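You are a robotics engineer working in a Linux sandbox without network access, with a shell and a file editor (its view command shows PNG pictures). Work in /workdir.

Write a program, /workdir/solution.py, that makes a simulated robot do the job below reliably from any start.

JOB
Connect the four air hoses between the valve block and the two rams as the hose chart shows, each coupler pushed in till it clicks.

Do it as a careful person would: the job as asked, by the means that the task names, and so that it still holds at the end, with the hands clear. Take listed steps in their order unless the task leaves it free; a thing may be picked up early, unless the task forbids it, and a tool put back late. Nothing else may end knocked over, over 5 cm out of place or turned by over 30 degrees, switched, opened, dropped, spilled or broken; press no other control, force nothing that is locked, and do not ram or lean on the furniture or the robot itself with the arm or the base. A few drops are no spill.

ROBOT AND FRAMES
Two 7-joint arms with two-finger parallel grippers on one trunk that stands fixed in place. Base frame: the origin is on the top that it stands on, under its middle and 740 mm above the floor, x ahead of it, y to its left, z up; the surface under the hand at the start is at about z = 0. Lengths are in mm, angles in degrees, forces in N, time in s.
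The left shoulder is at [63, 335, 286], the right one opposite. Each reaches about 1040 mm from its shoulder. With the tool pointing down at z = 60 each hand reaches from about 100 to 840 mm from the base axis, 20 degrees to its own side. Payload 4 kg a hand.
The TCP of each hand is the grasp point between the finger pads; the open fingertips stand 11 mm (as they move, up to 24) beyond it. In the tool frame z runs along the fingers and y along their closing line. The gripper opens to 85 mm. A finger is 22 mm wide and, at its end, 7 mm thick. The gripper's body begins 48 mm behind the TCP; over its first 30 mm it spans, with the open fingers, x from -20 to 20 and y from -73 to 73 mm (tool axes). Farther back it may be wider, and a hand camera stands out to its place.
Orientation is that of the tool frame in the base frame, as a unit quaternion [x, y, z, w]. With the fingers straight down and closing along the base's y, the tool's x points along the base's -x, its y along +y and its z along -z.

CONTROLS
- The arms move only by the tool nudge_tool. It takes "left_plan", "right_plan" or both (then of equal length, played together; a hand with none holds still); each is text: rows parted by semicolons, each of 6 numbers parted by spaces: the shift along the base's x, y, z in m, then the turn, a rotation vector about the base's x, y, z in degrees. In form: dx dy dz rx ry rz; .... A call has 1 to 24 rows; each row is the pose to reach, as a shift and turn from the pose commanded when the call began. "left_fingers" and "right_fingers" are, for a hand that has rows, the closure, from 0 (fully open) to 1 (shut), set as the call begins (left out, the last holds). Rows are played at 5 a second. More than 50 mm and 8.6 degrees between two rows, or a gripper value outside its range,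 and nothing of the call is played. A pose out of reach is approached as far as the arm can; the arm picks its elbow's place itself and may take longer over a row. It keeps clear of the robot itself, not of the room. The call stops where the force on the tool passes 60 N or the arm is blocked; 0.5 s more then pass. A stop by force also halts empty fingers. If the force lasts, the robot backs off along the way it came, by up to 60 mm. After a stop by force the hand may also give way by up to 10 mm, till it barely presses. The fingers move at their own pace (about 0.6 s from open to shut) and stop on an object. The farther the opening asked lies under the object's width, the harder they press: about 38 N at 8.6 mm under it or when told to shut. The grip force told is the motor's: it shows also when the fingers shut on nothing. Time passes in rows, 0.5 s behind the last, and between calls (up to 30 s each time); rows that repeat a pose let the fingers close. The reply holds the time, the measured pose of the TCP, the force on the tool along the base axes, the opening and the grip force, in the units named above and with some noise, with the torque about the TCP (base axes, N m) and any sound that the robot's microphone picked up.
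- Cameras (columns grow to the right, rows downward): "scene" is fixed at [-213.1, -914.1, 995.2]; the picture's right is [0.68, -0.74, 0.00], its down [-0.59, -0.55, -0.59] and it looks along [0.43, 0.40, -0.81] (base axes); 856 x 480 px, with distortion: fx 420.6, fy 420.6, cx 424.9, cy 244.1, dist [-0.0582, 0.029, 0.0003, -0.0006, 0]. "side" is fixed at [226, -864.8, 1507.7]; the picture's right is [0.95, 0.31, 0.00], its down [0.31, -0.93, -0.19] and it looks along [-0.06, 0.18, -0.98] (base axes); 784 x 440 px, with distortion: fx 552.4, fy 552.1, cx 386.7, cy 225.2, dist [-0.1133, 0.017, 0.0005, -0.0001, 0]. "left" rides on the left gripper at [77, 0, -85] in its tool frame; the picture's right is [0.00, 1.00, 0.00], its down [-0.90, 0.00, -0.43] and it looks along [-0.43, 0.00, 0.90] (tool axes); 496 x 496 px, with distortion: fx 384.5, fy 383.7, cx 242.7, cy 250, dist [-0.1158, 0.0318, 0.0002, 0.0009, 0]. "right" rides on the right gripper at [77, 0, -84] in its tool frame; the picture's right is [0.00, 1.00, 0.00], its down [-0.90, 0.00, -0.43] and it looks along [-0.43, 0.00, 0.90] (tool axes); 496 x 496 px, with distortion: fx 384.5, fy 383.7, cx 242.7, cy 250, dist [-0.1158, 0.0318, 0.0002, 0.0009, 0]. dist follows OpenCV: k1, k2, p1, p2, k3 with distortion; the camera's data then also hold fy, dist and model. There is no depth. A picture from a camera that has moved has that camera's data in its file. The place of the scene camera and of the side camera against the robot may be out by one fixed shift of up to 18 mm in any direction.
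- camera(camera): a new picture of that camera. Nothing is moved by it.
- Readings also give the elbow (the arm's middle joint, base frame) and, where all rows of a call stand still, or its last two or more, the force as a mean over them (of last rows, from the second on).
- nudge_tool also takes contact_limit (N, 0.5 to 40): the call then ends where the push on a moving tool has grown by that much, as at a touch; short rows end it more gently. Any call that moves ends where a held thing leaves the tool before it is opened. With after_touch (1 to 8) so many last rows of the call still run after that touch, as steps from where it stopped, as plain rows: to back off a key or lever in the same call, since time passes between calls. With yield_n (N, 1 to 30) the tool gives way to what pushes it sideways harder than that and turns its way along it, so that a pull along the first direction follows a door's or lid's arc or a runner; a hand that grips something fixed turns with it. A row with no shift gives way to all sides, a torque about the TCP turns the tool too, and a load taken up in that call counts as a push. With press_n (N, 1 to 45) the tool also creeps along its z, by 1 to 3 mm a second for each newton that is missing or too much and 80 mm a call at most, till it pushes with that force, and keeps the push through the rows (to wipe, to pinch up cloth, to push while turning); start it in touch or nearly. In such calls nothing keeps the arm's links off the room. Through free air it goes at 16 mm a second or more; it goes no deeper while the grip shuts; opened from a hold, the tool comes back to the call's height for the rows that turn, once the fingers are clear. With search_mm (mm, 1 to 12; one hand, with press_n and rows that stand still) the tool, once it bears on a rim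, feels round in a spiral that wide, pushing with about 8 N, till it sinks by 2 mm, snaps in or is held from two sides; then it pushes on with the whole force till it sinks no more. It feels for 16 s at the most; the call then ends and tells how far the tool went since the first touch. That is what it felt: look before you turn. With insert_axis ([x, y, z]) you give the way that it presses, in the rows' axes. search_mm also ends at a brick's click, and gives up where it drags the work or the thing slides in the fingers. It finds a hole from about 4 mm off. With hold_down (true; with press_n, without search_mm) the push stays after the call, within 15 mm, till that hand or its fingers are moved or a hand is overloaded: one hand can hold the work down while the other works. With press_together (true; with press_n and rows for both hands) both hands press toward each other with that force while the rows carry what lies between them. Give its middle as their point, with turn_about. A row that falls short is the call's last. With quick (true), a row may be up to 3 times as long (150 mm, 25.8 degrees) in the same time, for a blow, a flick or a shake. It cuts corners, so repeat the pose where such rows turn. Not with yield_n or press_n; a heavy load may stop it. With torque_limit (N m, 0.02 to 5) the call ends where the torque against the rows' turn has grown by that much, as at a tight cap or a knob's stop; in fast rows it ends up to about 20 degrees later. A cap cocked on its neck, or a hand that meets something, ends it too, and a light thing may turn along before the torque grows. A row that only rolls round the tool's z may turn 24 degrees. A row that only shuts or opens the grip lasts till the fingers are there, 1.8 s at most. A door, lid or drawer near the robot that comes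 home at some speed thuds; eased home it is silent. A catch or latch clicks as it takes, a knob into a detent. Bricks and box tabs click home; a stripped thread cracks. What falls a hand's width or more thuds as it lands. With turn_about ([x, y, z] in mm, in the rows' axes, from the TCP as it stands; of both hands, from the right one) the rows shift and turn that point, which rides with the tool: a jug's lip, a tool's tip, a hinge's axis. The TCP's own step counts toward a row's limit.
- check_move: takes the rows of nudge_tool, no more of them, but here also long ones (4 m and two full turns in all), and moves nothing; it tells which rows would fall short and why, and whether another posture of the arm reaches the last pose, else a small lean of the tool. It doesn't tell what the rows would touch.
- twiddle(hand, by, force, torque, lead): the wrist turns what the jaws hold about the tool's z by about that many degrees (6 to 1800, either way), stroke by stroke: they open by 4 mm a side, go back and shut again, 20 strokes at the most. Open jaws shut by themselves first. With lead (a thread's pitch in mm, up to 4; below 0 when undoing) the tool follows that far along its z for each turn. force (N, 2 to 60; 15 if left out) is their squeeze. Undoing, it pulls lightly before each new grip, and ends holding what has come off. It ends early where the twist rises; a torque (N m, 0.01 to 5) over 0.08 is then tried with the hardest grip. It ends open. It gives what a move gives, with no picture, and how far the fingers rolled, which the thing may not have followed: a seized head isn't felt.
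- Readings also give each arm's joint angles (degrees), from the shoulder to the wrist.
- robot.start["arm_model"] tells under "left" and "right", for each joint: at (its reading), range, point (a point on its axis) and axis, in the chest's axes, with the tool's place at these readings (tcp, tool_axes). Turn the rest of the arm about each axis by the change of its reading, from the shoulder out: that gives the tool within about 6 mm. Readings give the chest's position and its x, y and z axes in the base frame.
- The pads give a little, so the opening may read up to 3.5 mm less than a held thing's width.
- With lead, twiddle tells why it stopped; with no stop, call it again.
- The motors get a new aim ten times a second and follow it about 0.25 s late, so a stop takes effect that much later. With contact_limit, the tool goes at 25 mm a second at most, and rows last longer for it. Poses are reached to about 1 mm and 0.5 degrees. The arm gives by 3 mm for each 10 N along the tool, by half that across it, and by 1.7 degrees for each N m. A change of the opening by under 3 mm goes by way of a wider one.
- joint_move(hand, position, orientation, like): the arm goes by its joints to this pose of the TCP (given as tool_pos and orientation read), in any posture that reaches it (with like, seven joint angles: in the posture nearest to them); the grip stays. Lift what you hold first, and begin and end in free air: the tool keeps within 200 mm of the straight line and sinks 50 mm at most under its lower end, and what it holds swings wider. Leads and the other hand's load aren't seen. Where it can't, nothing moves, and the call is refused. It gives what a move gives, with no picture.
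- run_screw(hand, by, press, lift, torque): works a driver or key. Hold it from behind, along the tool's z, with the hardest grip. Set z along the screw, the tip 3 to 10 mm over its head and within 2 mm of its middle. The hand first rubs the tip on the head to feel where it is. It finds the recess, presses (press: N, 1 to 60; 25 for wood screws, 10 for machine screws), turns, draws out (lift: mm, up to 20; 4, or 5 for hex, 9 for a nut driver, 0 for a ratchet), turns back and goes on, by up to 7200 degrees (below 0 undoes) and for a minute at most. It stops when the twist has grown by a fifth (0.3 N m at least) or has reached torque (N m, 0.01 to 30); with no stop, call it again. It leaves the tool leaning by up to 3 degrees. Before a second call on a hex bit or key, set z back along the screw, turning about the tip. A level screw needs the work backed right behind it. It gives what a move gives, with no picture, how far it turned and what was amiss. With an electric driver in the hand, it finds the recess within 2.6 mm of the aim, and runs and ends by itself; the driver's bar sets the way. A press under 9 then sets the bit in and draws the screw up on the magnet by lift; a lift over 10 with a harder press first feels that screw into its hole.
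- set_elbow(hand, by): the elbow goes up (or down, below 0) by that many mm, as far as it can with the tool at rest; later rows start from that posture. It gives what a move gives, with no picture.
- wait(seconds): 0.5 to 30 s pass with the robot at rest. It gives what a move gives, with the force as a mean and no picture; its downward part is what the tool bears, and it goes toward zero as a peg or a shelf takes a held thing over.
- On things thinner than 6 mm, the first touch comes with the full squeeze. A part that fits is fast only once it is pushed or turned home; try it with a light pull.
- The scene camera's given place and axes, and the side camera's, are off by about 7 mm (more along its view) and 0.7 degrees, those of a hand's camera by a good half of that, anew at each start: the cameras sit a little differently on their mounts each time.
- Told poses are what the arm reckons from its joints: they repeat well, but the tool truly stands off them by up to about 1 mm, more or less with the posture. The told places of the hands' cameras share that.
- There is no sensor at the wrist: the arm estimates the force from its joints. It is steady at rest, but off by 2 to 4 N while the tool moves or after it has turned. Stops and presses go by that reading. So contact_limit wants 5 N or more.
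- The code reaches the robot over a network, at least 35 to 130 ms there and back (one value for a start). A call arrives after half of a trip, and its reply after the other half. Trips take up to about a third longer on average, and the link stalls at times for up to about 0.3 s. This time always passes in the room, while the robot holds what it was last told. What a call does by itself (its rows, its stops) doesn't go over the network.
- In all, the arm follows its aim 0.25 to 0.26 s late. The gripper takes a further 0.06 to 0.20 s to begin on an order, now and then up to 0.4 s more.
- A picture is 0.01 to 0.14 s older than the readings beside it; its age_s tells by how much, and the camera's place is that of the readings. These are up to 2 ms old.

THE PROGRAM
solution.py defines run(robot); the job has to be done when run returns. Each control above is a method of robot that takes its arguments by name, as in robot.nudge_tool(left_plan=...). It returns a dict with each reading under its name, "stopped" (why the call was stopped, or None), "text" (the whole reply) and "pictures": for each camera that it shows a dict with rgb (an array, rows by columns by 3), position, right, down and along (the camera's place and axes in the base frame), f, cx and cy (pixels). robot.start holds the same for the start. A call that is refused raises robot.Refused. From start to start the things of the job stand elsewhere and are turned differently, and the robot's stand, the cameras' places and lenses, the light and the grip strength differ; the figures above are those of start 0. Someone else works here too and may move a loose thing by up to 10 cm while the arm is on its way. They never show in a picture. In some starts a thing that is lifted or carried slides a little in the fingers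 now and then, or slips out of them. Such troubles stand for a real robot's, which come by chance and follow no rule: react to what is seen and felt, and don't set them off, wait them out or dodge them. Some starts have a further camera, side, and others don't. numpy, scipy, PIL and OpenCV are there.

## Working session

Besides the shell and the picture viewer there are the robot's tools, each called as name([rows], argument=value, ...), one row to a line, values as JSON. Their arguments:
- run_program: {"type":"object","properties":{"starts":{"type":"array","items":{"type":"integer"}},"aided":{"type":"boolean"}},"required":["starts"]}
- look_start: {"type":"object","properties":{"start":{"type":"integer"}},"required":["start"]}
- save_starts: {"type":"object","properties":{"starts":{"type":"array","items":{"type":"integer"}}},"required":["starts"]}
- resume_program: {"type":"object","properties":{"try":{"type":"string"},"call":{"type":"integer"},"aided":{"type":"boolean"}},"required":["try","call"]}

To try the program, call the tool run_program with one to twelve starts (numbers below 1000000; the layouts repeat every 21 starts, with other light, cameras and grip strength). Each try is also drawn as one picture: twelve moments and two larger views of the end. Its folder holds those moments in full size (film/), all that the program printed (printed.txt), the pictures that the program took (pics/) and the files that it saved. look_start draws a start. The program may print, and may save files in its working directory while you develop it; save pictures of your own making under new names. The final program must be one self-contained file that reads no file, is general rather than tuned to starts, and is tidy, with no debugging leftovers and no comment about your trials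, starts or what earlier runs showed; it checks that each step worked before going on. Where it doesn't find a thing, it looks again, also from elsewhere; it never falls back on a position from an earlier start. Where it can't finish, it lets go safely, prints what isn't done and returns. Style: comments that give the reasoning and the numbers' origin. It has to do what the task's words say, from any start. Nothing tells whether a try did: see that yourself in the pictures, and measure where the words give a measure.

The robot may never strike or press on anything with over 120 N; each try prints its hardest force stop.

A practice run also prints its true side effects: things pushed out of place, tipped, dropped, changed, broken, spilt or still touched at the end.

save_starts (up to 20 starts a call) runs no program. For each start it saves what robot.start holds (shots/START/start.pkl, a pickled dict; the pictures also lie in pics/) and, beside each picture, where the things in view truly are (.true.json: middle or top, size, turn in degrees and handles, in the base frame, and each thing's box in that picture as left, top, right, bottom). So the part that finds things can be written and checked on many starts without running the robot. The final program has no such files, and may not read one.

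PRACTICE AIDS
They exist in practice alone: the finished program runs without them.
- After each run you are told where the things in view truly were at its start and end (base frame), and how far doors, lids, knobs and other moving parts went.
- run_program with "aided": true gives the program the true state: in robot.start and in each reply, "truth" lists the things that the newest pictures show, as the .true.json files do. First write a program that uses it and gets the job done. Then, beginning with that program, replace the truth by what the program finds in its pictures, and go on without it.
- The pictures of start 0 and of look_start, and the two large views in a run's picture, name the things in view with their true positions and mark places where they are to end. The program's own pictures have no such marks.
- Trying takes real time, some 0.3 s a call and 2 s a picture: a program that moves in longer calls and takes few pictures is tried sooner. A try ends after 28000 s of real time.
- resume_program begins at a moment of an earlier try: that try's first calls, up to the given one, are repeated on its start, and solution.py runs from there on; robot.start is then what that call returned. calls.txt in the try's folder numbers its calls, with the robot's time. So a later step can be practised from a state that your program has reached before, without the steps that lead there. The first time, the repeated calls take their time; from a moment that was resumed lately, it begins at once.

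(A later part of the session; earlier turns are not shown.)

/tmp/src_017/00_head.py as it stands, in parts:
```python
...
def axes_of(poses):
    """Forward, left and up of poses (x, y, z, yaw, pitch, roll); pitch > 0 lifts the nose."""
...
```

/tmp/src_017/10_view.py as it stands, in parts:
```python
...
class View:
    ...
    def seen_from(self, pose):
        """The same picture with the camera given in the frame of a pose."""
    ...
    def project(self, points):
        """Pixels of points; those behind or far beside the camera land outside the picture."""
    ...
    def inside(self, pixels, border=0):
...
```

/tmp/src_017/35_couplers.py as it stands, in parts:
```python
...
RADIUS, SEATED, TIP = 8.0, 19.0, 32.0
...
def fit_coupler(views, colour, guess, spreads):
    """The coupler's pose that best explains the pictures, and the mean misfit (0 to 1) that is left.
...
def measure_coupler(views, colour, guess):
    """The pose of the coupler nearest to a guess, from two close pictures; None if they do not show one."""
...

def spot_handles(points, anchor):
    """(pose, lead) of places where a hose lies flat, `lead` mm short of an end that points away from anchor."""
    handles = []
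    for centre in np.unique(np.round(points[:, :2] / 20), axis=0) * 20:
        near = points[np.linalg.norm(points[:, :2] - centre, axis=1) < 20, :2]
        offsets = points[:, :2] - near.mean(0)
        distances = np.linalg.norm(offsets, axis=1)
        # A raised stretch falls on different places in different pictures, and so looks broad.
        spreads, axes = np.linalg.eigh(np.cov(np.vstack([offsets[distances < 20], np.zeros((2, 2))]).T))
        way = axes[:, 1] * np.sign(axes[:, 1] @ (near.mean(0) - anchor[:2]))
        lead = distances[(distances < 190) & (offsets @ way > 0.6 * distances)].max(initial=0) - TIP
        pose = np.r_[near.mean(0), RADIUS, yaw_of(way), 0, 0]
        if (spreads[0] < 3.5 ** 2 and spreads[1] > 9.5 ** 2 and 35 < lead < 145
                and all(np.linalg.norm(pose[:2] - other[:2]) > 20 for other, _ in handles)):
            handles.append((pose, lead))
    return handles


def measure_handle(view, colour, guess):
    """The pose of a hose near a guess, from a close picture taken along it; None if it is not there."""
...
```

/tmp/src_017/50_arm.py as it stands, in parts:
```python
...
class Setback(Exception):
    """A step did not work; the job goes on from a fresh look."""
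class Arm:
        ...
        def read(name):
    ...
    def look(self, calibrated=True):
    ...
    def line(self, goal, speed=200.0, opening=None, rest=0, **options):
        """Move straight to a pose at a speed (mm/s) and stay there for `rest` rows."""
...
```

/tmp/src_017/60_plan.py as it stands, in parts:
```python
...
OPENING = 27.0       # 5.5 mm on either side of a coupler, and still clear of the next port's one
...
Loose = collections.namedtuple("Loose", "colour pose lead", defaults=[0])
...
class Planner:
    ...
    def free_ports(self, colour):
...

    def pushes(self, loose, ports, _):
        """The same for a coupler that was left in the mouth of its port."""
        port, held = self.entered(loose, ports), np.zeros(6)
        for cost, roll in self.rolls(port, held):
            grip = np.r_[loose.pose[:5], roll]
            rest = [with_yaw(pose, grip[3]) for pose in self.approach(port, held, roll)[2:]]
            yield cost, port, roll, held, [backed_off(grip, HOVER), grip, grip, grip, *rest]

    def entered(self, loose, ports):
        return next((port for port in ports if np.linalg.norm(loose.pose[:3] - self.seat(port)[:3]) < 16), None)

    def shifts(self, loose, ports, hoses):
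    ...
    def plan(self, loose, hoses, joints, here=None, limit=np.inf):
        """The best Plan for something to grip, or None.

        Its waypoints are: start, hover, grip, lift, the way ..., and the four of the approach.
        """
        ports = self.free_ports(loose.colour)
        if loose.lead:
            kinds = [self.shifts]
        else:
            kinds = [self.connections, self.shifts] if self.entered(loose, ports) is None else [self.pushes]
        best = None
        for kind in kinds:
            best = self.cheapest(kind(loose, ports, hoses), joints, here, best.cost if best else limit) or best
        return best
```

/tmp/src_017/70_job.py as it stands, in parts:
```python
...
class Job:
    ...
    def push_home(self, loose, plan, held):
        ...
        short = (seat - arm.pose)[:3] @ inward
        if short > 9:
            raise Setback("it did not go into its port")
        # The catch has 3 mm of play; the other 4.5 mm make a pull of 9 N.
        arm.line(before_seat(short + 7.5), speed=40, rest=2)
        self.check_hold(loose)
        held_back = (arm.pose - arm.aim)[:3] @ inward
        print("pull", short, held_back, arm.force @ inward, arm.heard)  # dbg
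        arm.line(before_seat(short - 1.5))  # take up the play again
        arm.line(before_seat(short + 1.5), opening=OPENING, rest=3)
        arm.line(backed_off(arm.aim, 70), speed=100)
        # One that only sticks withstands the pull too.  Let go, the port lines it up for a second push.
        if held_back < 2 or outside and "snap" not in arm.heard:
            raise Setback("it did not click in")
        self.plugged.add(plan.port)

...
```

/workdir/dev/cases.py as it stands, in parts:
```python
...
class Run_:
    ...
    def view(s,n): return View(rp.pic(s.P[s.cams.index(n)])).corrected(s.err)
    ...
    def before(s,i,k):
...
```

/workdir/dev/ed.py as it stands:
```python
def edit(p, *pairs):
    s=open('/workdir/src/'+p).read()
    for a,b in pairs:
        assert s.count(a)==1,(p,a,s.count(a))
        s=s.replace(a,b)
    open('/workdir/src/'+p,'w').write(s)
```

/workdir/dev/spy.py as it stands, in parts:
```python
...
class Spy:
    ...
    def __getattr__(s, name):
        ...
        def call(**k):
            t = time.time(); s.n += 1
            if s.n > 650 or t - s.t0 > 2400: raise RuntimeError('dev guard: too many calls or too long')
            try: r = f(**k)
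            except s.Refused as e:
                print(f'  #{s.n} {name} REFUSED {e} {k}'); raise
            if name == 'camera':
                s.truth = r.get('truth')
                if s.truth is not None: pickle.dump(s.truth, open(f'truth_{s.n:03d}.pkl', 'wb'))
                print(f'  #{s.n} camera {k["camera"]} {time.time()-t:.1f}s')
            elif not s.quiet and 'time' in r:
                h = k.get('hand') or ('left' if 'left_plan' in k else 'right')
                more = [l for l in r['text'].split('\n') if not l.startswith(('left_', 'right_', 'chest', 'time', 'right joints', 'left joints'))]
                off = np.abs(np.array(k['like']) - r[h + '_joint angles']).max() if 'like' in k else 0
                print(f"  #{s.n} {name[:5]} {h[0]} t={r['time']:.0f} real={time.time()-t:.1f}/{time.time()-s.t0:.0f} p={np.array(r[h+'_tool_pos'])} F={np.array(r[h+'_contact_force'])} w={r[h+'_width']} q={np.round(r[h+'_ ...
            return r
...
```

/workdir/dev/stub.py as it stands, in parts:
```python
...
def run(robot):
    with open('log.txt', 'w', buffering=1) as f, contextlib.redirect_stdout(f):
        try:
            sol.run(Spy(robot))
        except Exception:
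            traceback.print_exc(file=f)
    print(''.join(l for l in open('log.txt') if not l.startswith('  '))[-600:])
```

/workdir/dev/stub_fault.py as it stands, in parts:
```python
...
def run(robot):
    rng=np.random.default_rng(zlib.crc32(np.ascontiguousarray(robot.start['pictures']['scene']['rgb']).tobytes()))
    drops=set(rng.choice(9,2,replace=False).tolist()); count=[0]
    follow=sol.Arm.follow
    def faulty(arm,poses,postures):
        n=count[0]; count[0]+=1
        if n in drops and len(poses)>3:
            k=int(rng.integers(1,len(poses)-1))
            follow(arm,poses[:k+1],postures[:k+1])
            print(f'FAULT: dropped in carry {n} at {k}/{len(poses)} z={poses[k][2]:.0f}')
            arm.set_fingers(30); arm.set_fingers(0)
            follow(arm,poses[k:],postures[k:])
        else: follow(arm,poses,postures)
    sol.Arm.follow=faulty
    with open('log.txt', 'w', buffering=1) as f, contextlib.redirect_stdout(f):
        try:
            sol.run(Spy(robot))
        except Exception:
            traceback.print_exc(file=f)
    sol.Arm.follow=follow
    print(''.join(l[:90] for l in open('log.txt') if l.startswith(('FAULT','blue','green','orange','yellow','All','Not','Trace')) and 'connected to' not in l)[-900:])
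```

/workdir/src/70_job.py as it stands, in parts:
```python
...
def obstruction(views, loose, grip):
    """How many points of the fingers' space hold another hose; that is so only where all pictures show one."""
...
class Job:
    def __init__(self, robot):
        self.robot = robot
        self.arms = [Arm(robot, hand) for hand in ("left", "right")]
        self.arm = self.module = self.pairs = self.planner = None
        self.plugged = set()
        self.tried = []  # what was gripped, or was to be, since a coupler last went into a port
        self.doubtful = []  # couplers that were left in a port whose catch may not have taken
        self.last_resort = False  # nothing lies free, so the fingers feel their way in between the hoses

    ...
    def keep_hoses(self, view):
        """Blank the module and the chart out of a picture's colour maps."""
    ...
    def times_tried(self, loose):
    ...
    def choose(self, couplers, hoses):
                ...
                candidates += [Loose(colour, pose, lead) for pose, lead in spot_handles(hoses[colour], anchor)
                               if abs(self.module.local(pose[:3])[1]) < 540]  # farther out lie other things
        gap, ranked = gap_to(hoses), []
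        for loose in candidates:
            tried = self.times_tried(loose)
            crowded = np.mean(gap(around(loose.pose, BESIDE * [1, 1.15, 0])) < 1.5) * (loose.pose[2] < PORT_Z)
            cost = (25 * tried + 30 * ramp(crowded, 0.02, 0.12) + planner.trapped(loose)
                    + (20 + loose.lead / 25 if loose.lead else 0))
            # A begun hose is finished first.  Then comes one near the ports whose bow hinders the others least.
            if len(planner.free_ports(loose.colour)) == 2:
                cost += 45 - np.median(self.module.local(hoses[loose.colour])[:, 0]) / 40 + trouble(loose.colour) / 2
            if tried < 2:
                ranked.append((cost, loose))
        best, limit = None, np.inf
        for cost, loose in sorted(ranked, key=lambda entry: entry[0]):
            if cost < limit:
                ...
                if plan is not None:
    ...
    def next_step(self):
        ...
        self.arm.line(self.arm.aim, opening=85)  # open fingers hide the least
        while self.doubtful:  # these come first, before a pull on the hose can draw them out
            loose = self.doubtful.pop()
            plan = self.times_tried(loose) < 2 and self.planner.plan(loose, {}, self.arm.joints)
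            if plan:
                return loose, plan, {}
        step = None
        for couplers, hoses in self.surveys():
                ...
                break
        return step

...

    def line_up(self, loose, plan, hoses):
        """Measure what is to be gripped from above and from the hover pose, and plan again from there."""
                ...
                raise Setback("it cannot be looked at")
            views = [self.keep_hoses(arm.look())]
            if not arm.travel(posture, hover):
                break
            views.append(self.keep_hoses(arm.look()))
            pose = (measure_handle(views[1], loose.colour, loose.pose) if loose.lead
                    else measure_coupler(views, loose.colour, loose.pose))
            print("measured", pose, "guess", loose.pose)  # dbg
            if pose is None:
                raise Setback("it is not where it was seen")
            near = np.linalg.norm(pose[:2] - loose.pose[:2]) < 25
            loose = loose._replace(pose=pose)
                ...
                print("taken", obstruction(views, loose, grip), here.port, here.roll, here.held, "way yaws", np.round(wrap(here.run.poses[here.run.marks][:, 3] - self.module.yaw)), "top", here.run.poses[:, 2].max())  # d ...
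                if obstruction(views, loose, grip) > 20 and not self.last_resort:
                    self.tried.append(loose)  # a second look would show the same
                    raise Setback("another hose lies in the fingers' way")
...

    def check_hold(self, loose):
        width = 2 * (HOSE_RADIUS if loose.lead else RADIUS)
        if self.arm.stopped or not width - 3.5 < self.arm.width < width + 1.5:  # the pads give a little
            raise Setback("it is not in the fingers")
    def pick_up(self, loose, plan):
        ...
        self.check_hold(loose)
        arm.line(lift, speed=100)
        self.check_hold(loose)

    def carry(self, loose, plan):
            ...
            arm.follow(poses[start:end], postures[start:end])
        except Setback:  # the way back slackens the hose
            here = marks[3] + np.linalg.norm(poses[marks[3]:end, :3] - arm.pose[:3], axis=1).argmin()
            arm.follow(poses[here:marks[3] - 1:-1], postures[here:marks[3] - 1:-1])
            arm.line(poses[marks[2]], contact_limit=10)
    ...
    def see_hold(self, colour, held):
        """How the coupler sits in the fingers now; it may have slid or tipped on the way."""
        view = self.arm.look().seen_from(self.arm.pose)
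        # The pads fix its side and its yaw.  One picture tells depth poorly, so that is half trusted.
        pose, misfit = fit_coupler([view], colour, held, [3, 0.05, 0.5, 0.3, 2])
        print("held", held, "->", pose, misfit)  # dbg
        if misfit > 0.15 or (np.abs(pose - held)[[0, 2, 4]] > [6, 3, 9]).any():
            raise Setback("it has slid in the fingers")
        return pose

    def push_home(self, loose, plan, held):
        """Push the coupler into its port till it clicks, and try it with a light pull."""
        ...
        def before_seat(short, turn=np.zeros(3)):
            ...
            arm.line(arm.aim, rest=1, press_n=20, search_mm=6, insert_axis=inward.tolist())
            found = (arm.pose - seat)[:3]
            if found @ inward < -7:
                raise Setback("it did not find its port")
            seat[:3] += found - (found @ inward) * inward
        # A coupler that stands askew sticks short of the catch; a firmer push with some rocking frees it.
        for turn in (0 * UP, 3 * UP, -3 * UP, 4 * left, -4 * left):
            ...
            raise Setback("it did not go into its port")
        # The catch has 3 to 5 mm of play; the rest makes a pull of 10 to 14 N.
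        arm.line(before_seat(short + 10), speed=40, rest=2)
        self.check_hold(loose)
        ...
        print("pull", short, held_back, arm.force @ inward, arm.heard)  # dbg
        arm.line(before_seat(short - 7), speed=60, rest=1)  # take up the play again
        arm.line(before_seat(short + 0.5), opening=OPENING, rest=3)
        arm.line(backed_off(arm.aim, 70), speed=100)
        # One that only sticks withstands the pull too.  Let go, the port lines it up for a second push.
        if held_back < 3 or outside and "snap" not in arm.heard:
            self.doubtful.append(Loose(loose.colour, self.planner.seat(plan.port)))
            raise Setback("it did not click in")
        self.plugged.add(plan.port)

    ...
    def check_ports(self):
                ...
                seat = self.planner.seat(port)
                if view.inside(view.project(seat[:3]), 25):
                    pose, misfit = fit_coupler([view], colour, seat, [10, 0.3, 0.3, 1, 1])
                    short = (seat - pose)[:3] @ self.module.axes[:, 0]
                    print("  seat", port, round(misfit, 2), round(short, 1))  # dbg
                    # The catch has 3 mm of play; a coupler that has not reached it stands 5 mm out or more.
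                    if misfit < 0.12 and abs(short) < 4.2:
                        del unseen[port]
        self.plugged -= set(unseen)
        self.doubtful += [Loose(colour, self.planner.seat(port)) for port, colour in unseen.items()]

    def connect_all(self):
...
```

```bash
cd /workdir && python3 - <<'EOF'
import sys; sys.path.insert(0,'dev')
from ed import edit
edit('35_couplers.py',
('''def spot_handles(points, anchor):''','''def short_of_seat(views, colour, seat):
    """How far before its seat a coupler sticks in a port; inf if the pictures show none there."""
    pose, misfit = fit_coupler([view.seen_from(seat) for view in views], colour, np.zeros(6), [10, 0.3, 0.3, 1, 1])
    return -pose[0] if misfit < 0.12 and -4 < -pose[0] < TIP - SEATED else np.inf


def spot_handles(points, anchor):'''))
edit('70_job.py',
('''        self.doubtful = []  # couplers that were left in a port whose catch may not have taken
''','''        self.doubtful = {}  # port: colour of the couplers that sit in a port whose catch may not have taken
'''),
('''            # A begun hose is finished first.  Then comes one near the ports whose bow hinders the others least.
            if len(planner.free_ports(loose.colour)) == 2:
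''','''            # A coupler in the mouth of its port is pushed home first, and a begun hose is finished next.
            # Then comes a hose near the ports whose bow hinders the others least.
            if planner.entered(loose) is not None:
                cost -= 50
            elif len(planner.free_ports(loose.colour)) == 2:
'''),
('''        while self.doubtful:  # these come first, before a pull on the hose can draw them out
            loose = self.doubtful.pop()
            plan = self.times_tried(loose) < 2 and self.planner.plan(loose, {}, self.arm.joints)
            if plan:
                return loose, plan, {}
''','''        for port, colour in list(self.doubtful.items()):  # before a pull on its hose can draw it out
            loose = Loose(colour, self.planner.seat(port))
            plan = self.times_tried(loose) < 2 and self.planner.plan(loose, {}, self.arm.joints)
            if plan:
                return loose, plan, {}
            del self.doubtful[port]
            self.plugged.add(port)  # for now; the last look at the ports will tell
'''),
('''    def line_up(self, loose, plan, hoses):''','''    def measure(self, views, loose):
        """The pose of what is to be gripped, from two close pictures."""
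        port = self.planner.entered(loose)
        if port is not None:
            seat = self.planner.seat(port)
            short = short_of_seat(views, loose.colour, seat)
            if short < np.inf:
                return seat - np.r_[short * self.module.axes[:, 0], 0, 0, 0]
            self.doubtful.pop(port, None)
        views = [self.keep_hoses(view) for view in views]
        pose = (measure_handle(views[1], loose.colour, loose.pose) if loose.lead
                else measure_coupler(views, loose.colour, loose.pose))
        if pose is None:
            raise Setback("it is not where it was seen")
        return pose

    def line_up(self, loose, plan, hoses):'''),
('''            views = [self.keep_hoses(arm.look())]
''','''            views = [arm.look()]
'''),
('''            views.append(self.keep_hoses(arm.look()))
            pose = (measure_handle(views[1], loose.colour, loose.pose) if loose.lead
                    else measure_coupler(views, loose.colour, loose.pose))
            print("measured", pose, "guess", loose.pose)  # dbg
            if pose is None:
                raise Setback("it is not where it was seen")
''','''            views.append(arm.look())
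            pose = self.measure(views, loose)
            print("measured", pose, "guess", loose.pose)  # dbg
'''),
('''                if obstruction(views, loose, grip) > 20 and not self.last_resort:
''','''                if not self.last_resort and self.planner.entered(loose) is None and obstruction(views, loose, grip) > 20:
'''),
('''        except Setback:  # the way back slackens the hose
            here =''','''        except Setback:  # the way back slackens the hose
            self.check_hold(loose)
            here ='''),
('''        if self.arm.stopped or not width - 3.5 < self.arm.width < width + 1.5:''','''        if not width - 3.5 < self.arm.width < width + 1.5:'''),
('''        arm.line(lift, speed=100)
        self.check_hold(loose)
''','''        if not arm.line(lift, speed=100):
            raise Setback("it could not be lifted")
        self.check_hold(loose)
'''),
('''        """How the coupler sits in the fingers now; it may have slid or tipped on the way."""''',
 '''        """The hold to aim by: the coupler may have slid or tipped in the fingers on the way."""'''),
('''held, [3, 0.05, 0.5, 0.3, 2])''','''held, [3, 0.05, 0.5, 0.3, 10])'''),
('''> [6, 3, 9]).any():
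            raise Setback("it has slid in the fingers")
        return pose
''','''> [6, 3, 12]).any():
            raise Setback("it has slid in the fingers")
        # The hand has room to make up for half of a tilt; once the tip is in, the port does the rest.
        eased = np.r_[pose[:4], (pose[4] + held[4]) / 2, 0]
        return eased + np.r_[TIP * (axes_of(pose) - axes_of(eased))[:, 0], 0, 0, 0]
'''),
('''            found = (arm.pose - seat)[:3]
            if found @ inward < -7:
                raise Setback("it did not find its port")
            seat[:3] += found - (found @ inward) * inward
''','''            depth = (arm.pose - seat)[:3] @ inward
            aside = (arm.pose - seat)[:3] - depth * inward
            if arm.stopped or depth < -7 or np.linalg.norm(aside) > 6:
                raise Setback("it did not find its port")
            seat[:3] += aside
'''),
('''        # The catch has 3 to 5 mm of play; the rest makes a pull of 10 to 14 N.
        arm.line(before_seat(short + 10), speed=40, rest=2)''','''        # This makes a pull of about 7 N; the catch lets go at 12 N, as it takes.
        arm.line(before_seat(short + 5.5), speed=40, rest=2)'''),
('''        arm.line(before_seat(short - 7), speed=60, rest=1)  # take up the play again
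        arm.line(before_seat(short + 0.5), opening=OPENING, rest=3)''','''        arm.line(before_seat(short - 1.5))  # take up the play again
        arm.line(before_seat(short + 1.5), opening=OPENING, rest=3)'''),
('''        # One that only sticks withstands the pull too.  Let go, the port lines it up for a second push.
        if held_back < 3 or outside and "snap" not in arm.heard:
            self.doubtful.append(Loose(loose.colour, self.planner.seat(plan.port)))
            raise Setback("it did not click in")
''','''        # One that only sticks withstands the pull too, so the click is wanted as well.  Let go, the
        # port lines it up for a second push; then either sign will do, as it may have clicked before.
        signs = ["snap" in arm.heard, held_back > 1.5]
        if not (all(signs) if outside else any(signs)):
            self.doubtful[plan.port] = loose.colour
            raise Setback("it did not click in")
        self.doubtful.pop(plan.port, None)
'''),
('''                if view.inside(view.project(seat[:3]), 25):
                    pose, misfit = fit_coupler([view], colour, seat, [10, 0.3, 0.3, 1, 1])
                    short = (seat - pose)[:3] @ self.module.axes[:, 0]
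                    print("  seat", port, round(misfit, 2), round(short, 1))  # dbg
                    # The catch has 3 mm of play; a coupler that has not reached it stands 5 mm out or more.
                    if misfit < 0.12 and abs(short) < 4.2:
                        del unseen[port]
''','''                print("  seat", port, view.inside(view.project(seat[:3]), 25) and round(short_of_seat([view], colour, seat), 1))  # dbg
                # The catch has 3 mm of play; a coupler that it does not hold stands 4 mm out or more.
                if view.inside(view.project(seat[:3]), 25) and short_of_seat([view], colour, seat) < 3.3:
                    del unseen[port]
'''),
('''        self.doubtful += [Loose(colour, self.planner.seat(port)) for port, colour in unseen.items()]
''','''        self.doubtful.update(unseen)
'''),
)
edit('60_plan.py',
('''        port, held = self.entered(loose, ports), np.zeros(6)''','''        port, held = self.entered(loose), np.zeros(6)'''),
('''    def entered(self, loose, ports):
        return next((port for port in ports if np.linalg.norm(loose.pose[:3] - self.seat(port)[:3]) < 16), None)
''','''    def entered(self, loose):
        """The port in whose mouth a coupler sticks, or None."""
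        return next((port for port in self.free_ports(loose.colour)
                     if np.linalg.norm(loose.pose[:3] - self.seat(port)[:3]) < 16), None)
'''),
('''if self.entered(loose, ports) is None''','''if self.entered(loose) is None'''),
('''    def pushes(self, loose, ports, _):''','''    def pushes(self, loose, *_):'''),
)
EOF
sh dev/build.sh; grep -h '  seat' runs/017_*/log.txt | awk '$3<0.12{printf "%s ", $4} END{print ""}' | tr ' ' '\n' | sort -n | uniq -c | awk '{printf "%s:%s ", $2,$1}'; grep -n 'check_hold' src/70_job.py
```

```text
-1.3:1 -1.2:2 -0.8:1 -0.7:1 -0.6:1 -0.5:1 -0.4:1 -0.2:1 :1 0.1:2 0.2:3 0.3:2 0.5:5 0.6:2 0.7:2 0.8:4 0.9:3 1.0:3 1.1:5 1.2:5 1.3:3 1.4:2 1.5:6 1.6:1 1.7:3 1.9:3 2.0:3 2.1:4 2.2:3 2.3:1 2.4:7 2.5:3 2.6:4 2.7:3 2.8:2 2.9:2 3.0:1 3.1:1 3.3:1 3.4:2 3.6:1 3.8:1 3.9:1 268:    def check_hold(self, loose):
282:        self.check_hold(loose)
285:        self.check_hold(loose)
298:            self.check_hold(loose)
303:        self.check_hold(loose)
339:            self.check_hold(loose)
355:        self.check_hold(loose)
```

```bash
cd /workdir && python3 - <<'EOF'
import sys; sys.path.insert(0,'dev')
from ed import edit
edit('70_job.py',
('''        arm.line(before_seat(short - 1.5))  # take up the play again
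        arm.line(before_seat(short + 1.5), opening=OPENING, rest=3)''','''        arm.line(before_seat(short - 7), speed=60, rest=1)  # take up the catch's play again
        arm.line(before_seat(short + 0.5), opening=OPENING, rest=3)'''))
EOF
sed -i 's/s.n > 650 or t - s.t0 > 2400/s.n > 480 or t - s.t0 > 1900/' dev/spy.py
sed -i "s/    print(''.join(l for l in open('log.txt') if not l.startswith('  '))\[-600:\])/    print(''.join(l[:90].rstrip()+'\\\\n' for l in open('log.txt') if l.startswith(('blue','green','orange','yellow','All','Not','Trace')) and 'connected to' not in l)[-600:])/" dev/stub.py; cat dev/stub.py; sh dev/build.sh; cp dev/stub.py solution.py; python3 -c "
import sys; sys.path.insert(0,'dev'); import sol"
```

```text
import sys; sys.path.insert(0,'/workdir/dev')
import contextlib, traceback
import sol
from spy import Spy
def run(robot):
    with open('log.txt', 'w', buffering=1) as f, contextlib.redirect_stdout(f):
        try:
            sol.run(Spy(robot))
        except Exception:
            traceback.print_exc(file=f)
    print(''.join(l[:90].rstrip()+'\n' for l in open('log.txt') if l.startswith(('blue','green','orange','yellow','All','Not','Trace')) and 'connected to' not in l)[-600:])
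```

run_program(starts=[57,53], aided=true)

```text
start 57: the program ran to its end; ended at 620 s after 241 calls; force stops 0; side effects: none; picture: runs/020_start57/film.png
truly, at the start (base frame, mm): blue air hose middle [207.0, 62.0, 4.0]; blue coupler middle [64.0, -52.0, 8.0], turned 128.0 degrees; blue coupler middle [358.0, 168.0, 8.0], turned -54.0 degrees; orange air hose middle [631.0, 417.0, 7.0]; orange coupler middle [685.0, 238.0, 8.0], turned -155.0 degrees; orange coupler middle [661.0, 600.0, 8.0], turned -20.0 degrees; green air hose middle [539.0, 314.0, 4.0]; green coupler middle [441.0, 124.0, 8.0], turned 153.0 degrees; green coupler middle [642.0, 501.0, 8.0], turned -24.0 degrees; yellow air hose middle [233.0, 173.0, 4.0]; yellow coupler middle [119.0, 17.0, 8.0], turned 143.0 degrees; yellow coupler middle [357.0, 322.0, 8.0], turned -39.0 degrees; hose chart middle [251.0, 562.0, 183.0], turned 46.0 degrees
truly, at the end (base frame, mm): blue air hose middle [340.0, 214.0, 27.0]; blue coupler middle [242.0, 256.0, 40.0], turned -136.0 degrees; blue coupler middle [299.0, 313.0, 40.0], turned 44.0 degrees; orange air hose middle [460.0, 335.0, 34.0]; orange coupler middle [331.0, 345.0, 40.0], turned -133.0 degrees; orange coupler middle [451.0, 465.0, 40.0], turned 45.0 degrees; green air hose middle [341.0, 218.0, 31.0]; green coupler middle [183.0, 196.0, 40.0], turned 45.0 degrees; green coupler middle [363.0, 376.0, 40.0], turned 44.0 degrees; yellow air hose middle [522.0, 397.0, 29.0]; yellow coupler middle [511.0, 524.0, 40.0], turned 44.0 degrees; yellow coupler middle [394.0, 408.0, 40.0], turned 53.0 degrees; hose chart middle [251.0, 562.0, 183.0], turned 46.0 degrees
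All four hoses are connected.

start 53: the program ran to its end; ended at 757 s after 266 calls; force stops 0; side effects: none; picture: runs/020_start53/film.png
truly, at the start (base frame, mm): blue air hose middle [302.0, -353.0, 4.0]; blue coupler middle [292.0, -170.0, 8.0], turned 1.0 degrees; blue coupler middle [305.0, -537.0, 8.0], turned -178.0 degrees; orange air hose middle [288.0, -632.0, 4.0]; orange coupler middle [286.0, -439.0, 8.0], turned -4.0 degrees; orange coupler middle [289.0, -826.0, 8.0], turned -179.0 degrees; green air hose middle [188.0, -732.0, 4.0]; green coupler middle [241.0, -525.0, 8.0], turned -15.0 degrees; green coupler middle [122.0, -936.0, 8.0], turned 163.0 degrees; yellow air hose middle [172.0, -335.0, 4.0]; yellow coupler middle [168.0, -142.0, 8.0], turned 0.0 degrees; yellow coupler middle [164.0, -528.0, 8.0], turned 179.0 degrees; hose chart middle [518.0, -533.0, 183.0], turned -82.0 degrees; star cookie middle [435.0, 125.0, 14.0], turned -60.0 degrees; star cookie middle [325.0, 110.0, 14.0], turned 9.0 degrees
truly, at the end (base frame, mm): blue air hose middle [213.0, -395.0, 22.0]; blue coupler middle [309.0, -433.0, 40.0], turned -109.0 degrees; blue coupler middle [309.0, -352.0, 40.0], turned -97.0 degrees; orange air hose middle [212.0, -563.0, 25.0]; orange coupler middle [309.0, -648.0, 39.0], turned 73.0 degrees; orange coupler middle [309.0, -478.0, 40.0], turned -100.0 degrees; green air hose middle [215.0, -396.0, 28.0]; green coupler middle [309.0, -268.0, 40.0], turned 89.0 degrees; green coupler middle [309.0, -523.0, 40.0], turned -96.0 degrees; yellow air hose middle [212.0, -650.0, 24.0]; yellow coupler middle [309.0, -567.0, 40.0], turned -89.0 degrees; yellow coupler middle [309.0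, -732.0, 40.0], turned -87.0 degrees; hose chart middle [518.0, -533.0, 183.0], turned -82.0 degrees
All four hoses are connected.
```

```bash
cd /workdir; for s in 57 53; do grep -h '^pull' runs/020_start$s/log.txt | awk '{printf "%.1f/%.1f/%.0f ", $2,$3,$4} END {print ""}'; grep -h '  seat' runs/020_start$s/log.txt | awk '{printf "%s:%s ", $2,$3} END {print ""}';  grep -h '^held' runs/020_start$s/log.txt | cut -c1-100; done; cp dev/stub_fault.py solution.py
```

```text
-0.4/4.9/10 -0.5/5.0/7 -1.3/3.3/9 -0.0/4.5/9 -1.0/5.3/8 -1.4/5.4/6 -0.2/4.5/9 0.3/5.0/9 
1:-0.4 2:-0.4 0:-0.7 4:-0.7 3:-1.2 6:False 5:False 7:False 6:-0.8 5:-1.4 7:-2.4 
held [ 0.  0.  0. -0. -0.  0.] -> [-0.1 -0.   0.2 -0.1  1.2  0. ] 0.024395534418989524
held [ 0.  0.  0. -0. -0.  0.] -> [ 0.4 -0.1 -0.1  0.1 -0.3  0. ] 0.03254943894234498
held [ 0.  0.  0. -0. -0.  0.] -> [ 0.5  0.  -0.5  0.1  0.6  0. ] 0.03824529307324621
held [ 0.  0.  0. -0. -0.  0.] -> [-0.2 -0.1 -0.2 -0.1  2.2  0. ] 0.03830902989765945
held [ 0.  0.  0. -0. -0.  0.] -> [ 0.1 -0.1  0.2 -0.1  1.   0. ] 0.04894640029750578
held [ 0.  0.  0. -0. -0.  0.] -> [ 0.8 -0.   0.   0.  -1.5  0. ] 0.04796478666564844
held [ 0.   0.  -0.2  0.   5.   0. ] -> [-0.5 -0.1  0.3 -0.   4.7  0. ] 0.03333961493052598
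held [ 0.  0.  0. -0. -0.  0.] -> [-1.4 -0.1  0.4 -0.2  1.7  0. ] 0.03137860805551625
-0.1/5.4/8 -1.9/4.5/9 -0.9/5.0/8 -0.0/5.2/8 -0.8/5.0/8 -1.1/5.3/9 -0.7/4.9/9 -1.6/5.3/6 
1:0.8 2:1.1 0:0.4 4:0.9 3:0.8 6:False 5:False 7:False 6:0.9 5:-0.1 7:-0.5 
held [ 0.   0.  -2.   0.4  5.   5. ] -> [ 0.5 -0.1 -1.3  0.2  5.1  0. ] 0.06018919437707137
held [ -2.8   0.   -4.    1.9 -22.1  -4.6] -> [ -2.   -0.1  -3.1   1.6 -22.9   0. ] 0.05086900843784
held [ 0.  0.  0. -0. -0.  0.] -> [-0.  -0.1  0.3 -0.1 -3.3  0. ] 0.03701167345729254
held [ 0.  0.  0. -0. -0.  0.] -> [ 0.  -0.2  1.2 -0.1  2.7  0. ] 0.04673935196263947
held [ 0.  0.  0. -0. -0.  0.] -> [ 1.1 -0.1  0.8  0.1 -0.8  0. ] 0.04151953308280704
held [ 0.   0.  -0.2  0.   5.   0. ] -> [ 1.2 -0.1  0.4  0.1  6.5  0. ] 0.04261287298878424
held [ 0.  0.  0. -0. -0.  0.] -> [ 0.8 -0.1  0.1 -0.   2.4  0. ] 0.04755671026384686
held [ 0.   0.  -0.2 -0.   5.   0. ] -> [ 1.3 -0.1 -0.   0.1  4.3  0. ] 0.04077251805398598
```

```bash
cd /workdir && for s in 57 53; do grep 'real=' runs/020_start$s/log.txt | tail -1 | cut -c1-60; done; grep 'real=' runs/017_start53/log.txt | tail -1 | cut -c1-60; ps aux --sort=-%cpu | head -5 | cut -c1-200; uptime; ls -la --time-style=full-iso runs/020_start5*/{log.txt,film.png,solution.py}
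```

```text
  #241 joint l t=620 real=8.3/1472 p=[531.1 389.2 367.4] F=[
  #266 joint r t=756 real=6.0/1721 p=[ 199.5 -649.7  366.7] 
  #272 joint r t=712 real=2.0/1245 p=[ 199.5 -649.8  367. ] 
USER       PID %CPU %MEM    VSZ   RSS TTY      STAT START   TIME COMMAND
agent     6733 15.3  0.1   7112  4232 ?        R    19:23   0:00 ps aux --sort=-%cpu
root      5958  0.9  0.0      0     0 ?        I    17:46   0:54 [kdamond.0]
root         1  0.2  0.2  63144 11924 ?        S<Ll 04:36   2:32 /process_api --firecracker-init --addr 0.0.0.0:2024 --max-ws-buffer-size 32768 --block-local-connections --log-vsock-port 5002 --contro
 19:23:48 up 14:46,  0 users,  load average: 0.20, 0.29, 0.48
-rw-r--r-- 1 agent agent 1104065 1970-01-01 00:00:00.000000000 +0000 runs/020_start53/film.png
-rw-r--r-- 1 agent agent   33642 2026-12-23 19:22:27.912878065 +0000 runs/020_start53/log.txt
-rw-r--r-- 1 agent agent     486 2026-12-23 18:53:40.372878065 +0000 runs/020_start53/solution.py
-rw-r--r-- 1 agent agent 1167152 1970-01-01 00:00:00.000000000 +0000 runs/020_start57/film.png
-rw-r--r-- 1 agent agent   29345 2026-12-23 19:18:17.960878065 +0000 runs/020_start57/log.txt
-rw-r--r-- 1 agent agent     486 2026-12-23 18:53:41.762918735 +0000 runs/020_start57/solution.py
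```

```bash
cd /workdir && sed -i 's/s.n > 480 or t - s.t0 > 1900/s.n > 520 or t - s.t0 > 2700/' dev/spy.py && python3 - <<'EOF'
s=open('dev/stub_fault.py').read()
s=s.replace("    sol.Arm.follow=faulty\n","""    sol.Arm.follow=faulty
    deaf=int(rng.integers(0,8)); pushes=[0]; push_home=sol.Job.push_home
    class Deaf(set):
        def update(s,words): set.update(s,[w for w in words if w!='snap'])
    def faulty_push(job,*a):
        pushes[0]+=1
        if pushes[0]-1==deaf: print('FAULT: deaf'); job.arm.heard=Deaf()
        try: return push_home(job,*a)
        finally: job.arm.heard=set(job.arm.heard)
    sol.Job.push_home=faulty_push
""").replace("    sol.Arm.follow=follow\n","    sol.Arm.follow=follow; sol.Job.push_home=push_home\n").replace("l[:90] for","l[:70].rstrip()+'\\n' for").replace("[-900:]","[-700:]")
open('dev/stub_fault.py','w').write(s)
EOF
cp dev/stub_fault.py solution.py; python3 -m py_compile solution.py
```

```text
(no output)
```

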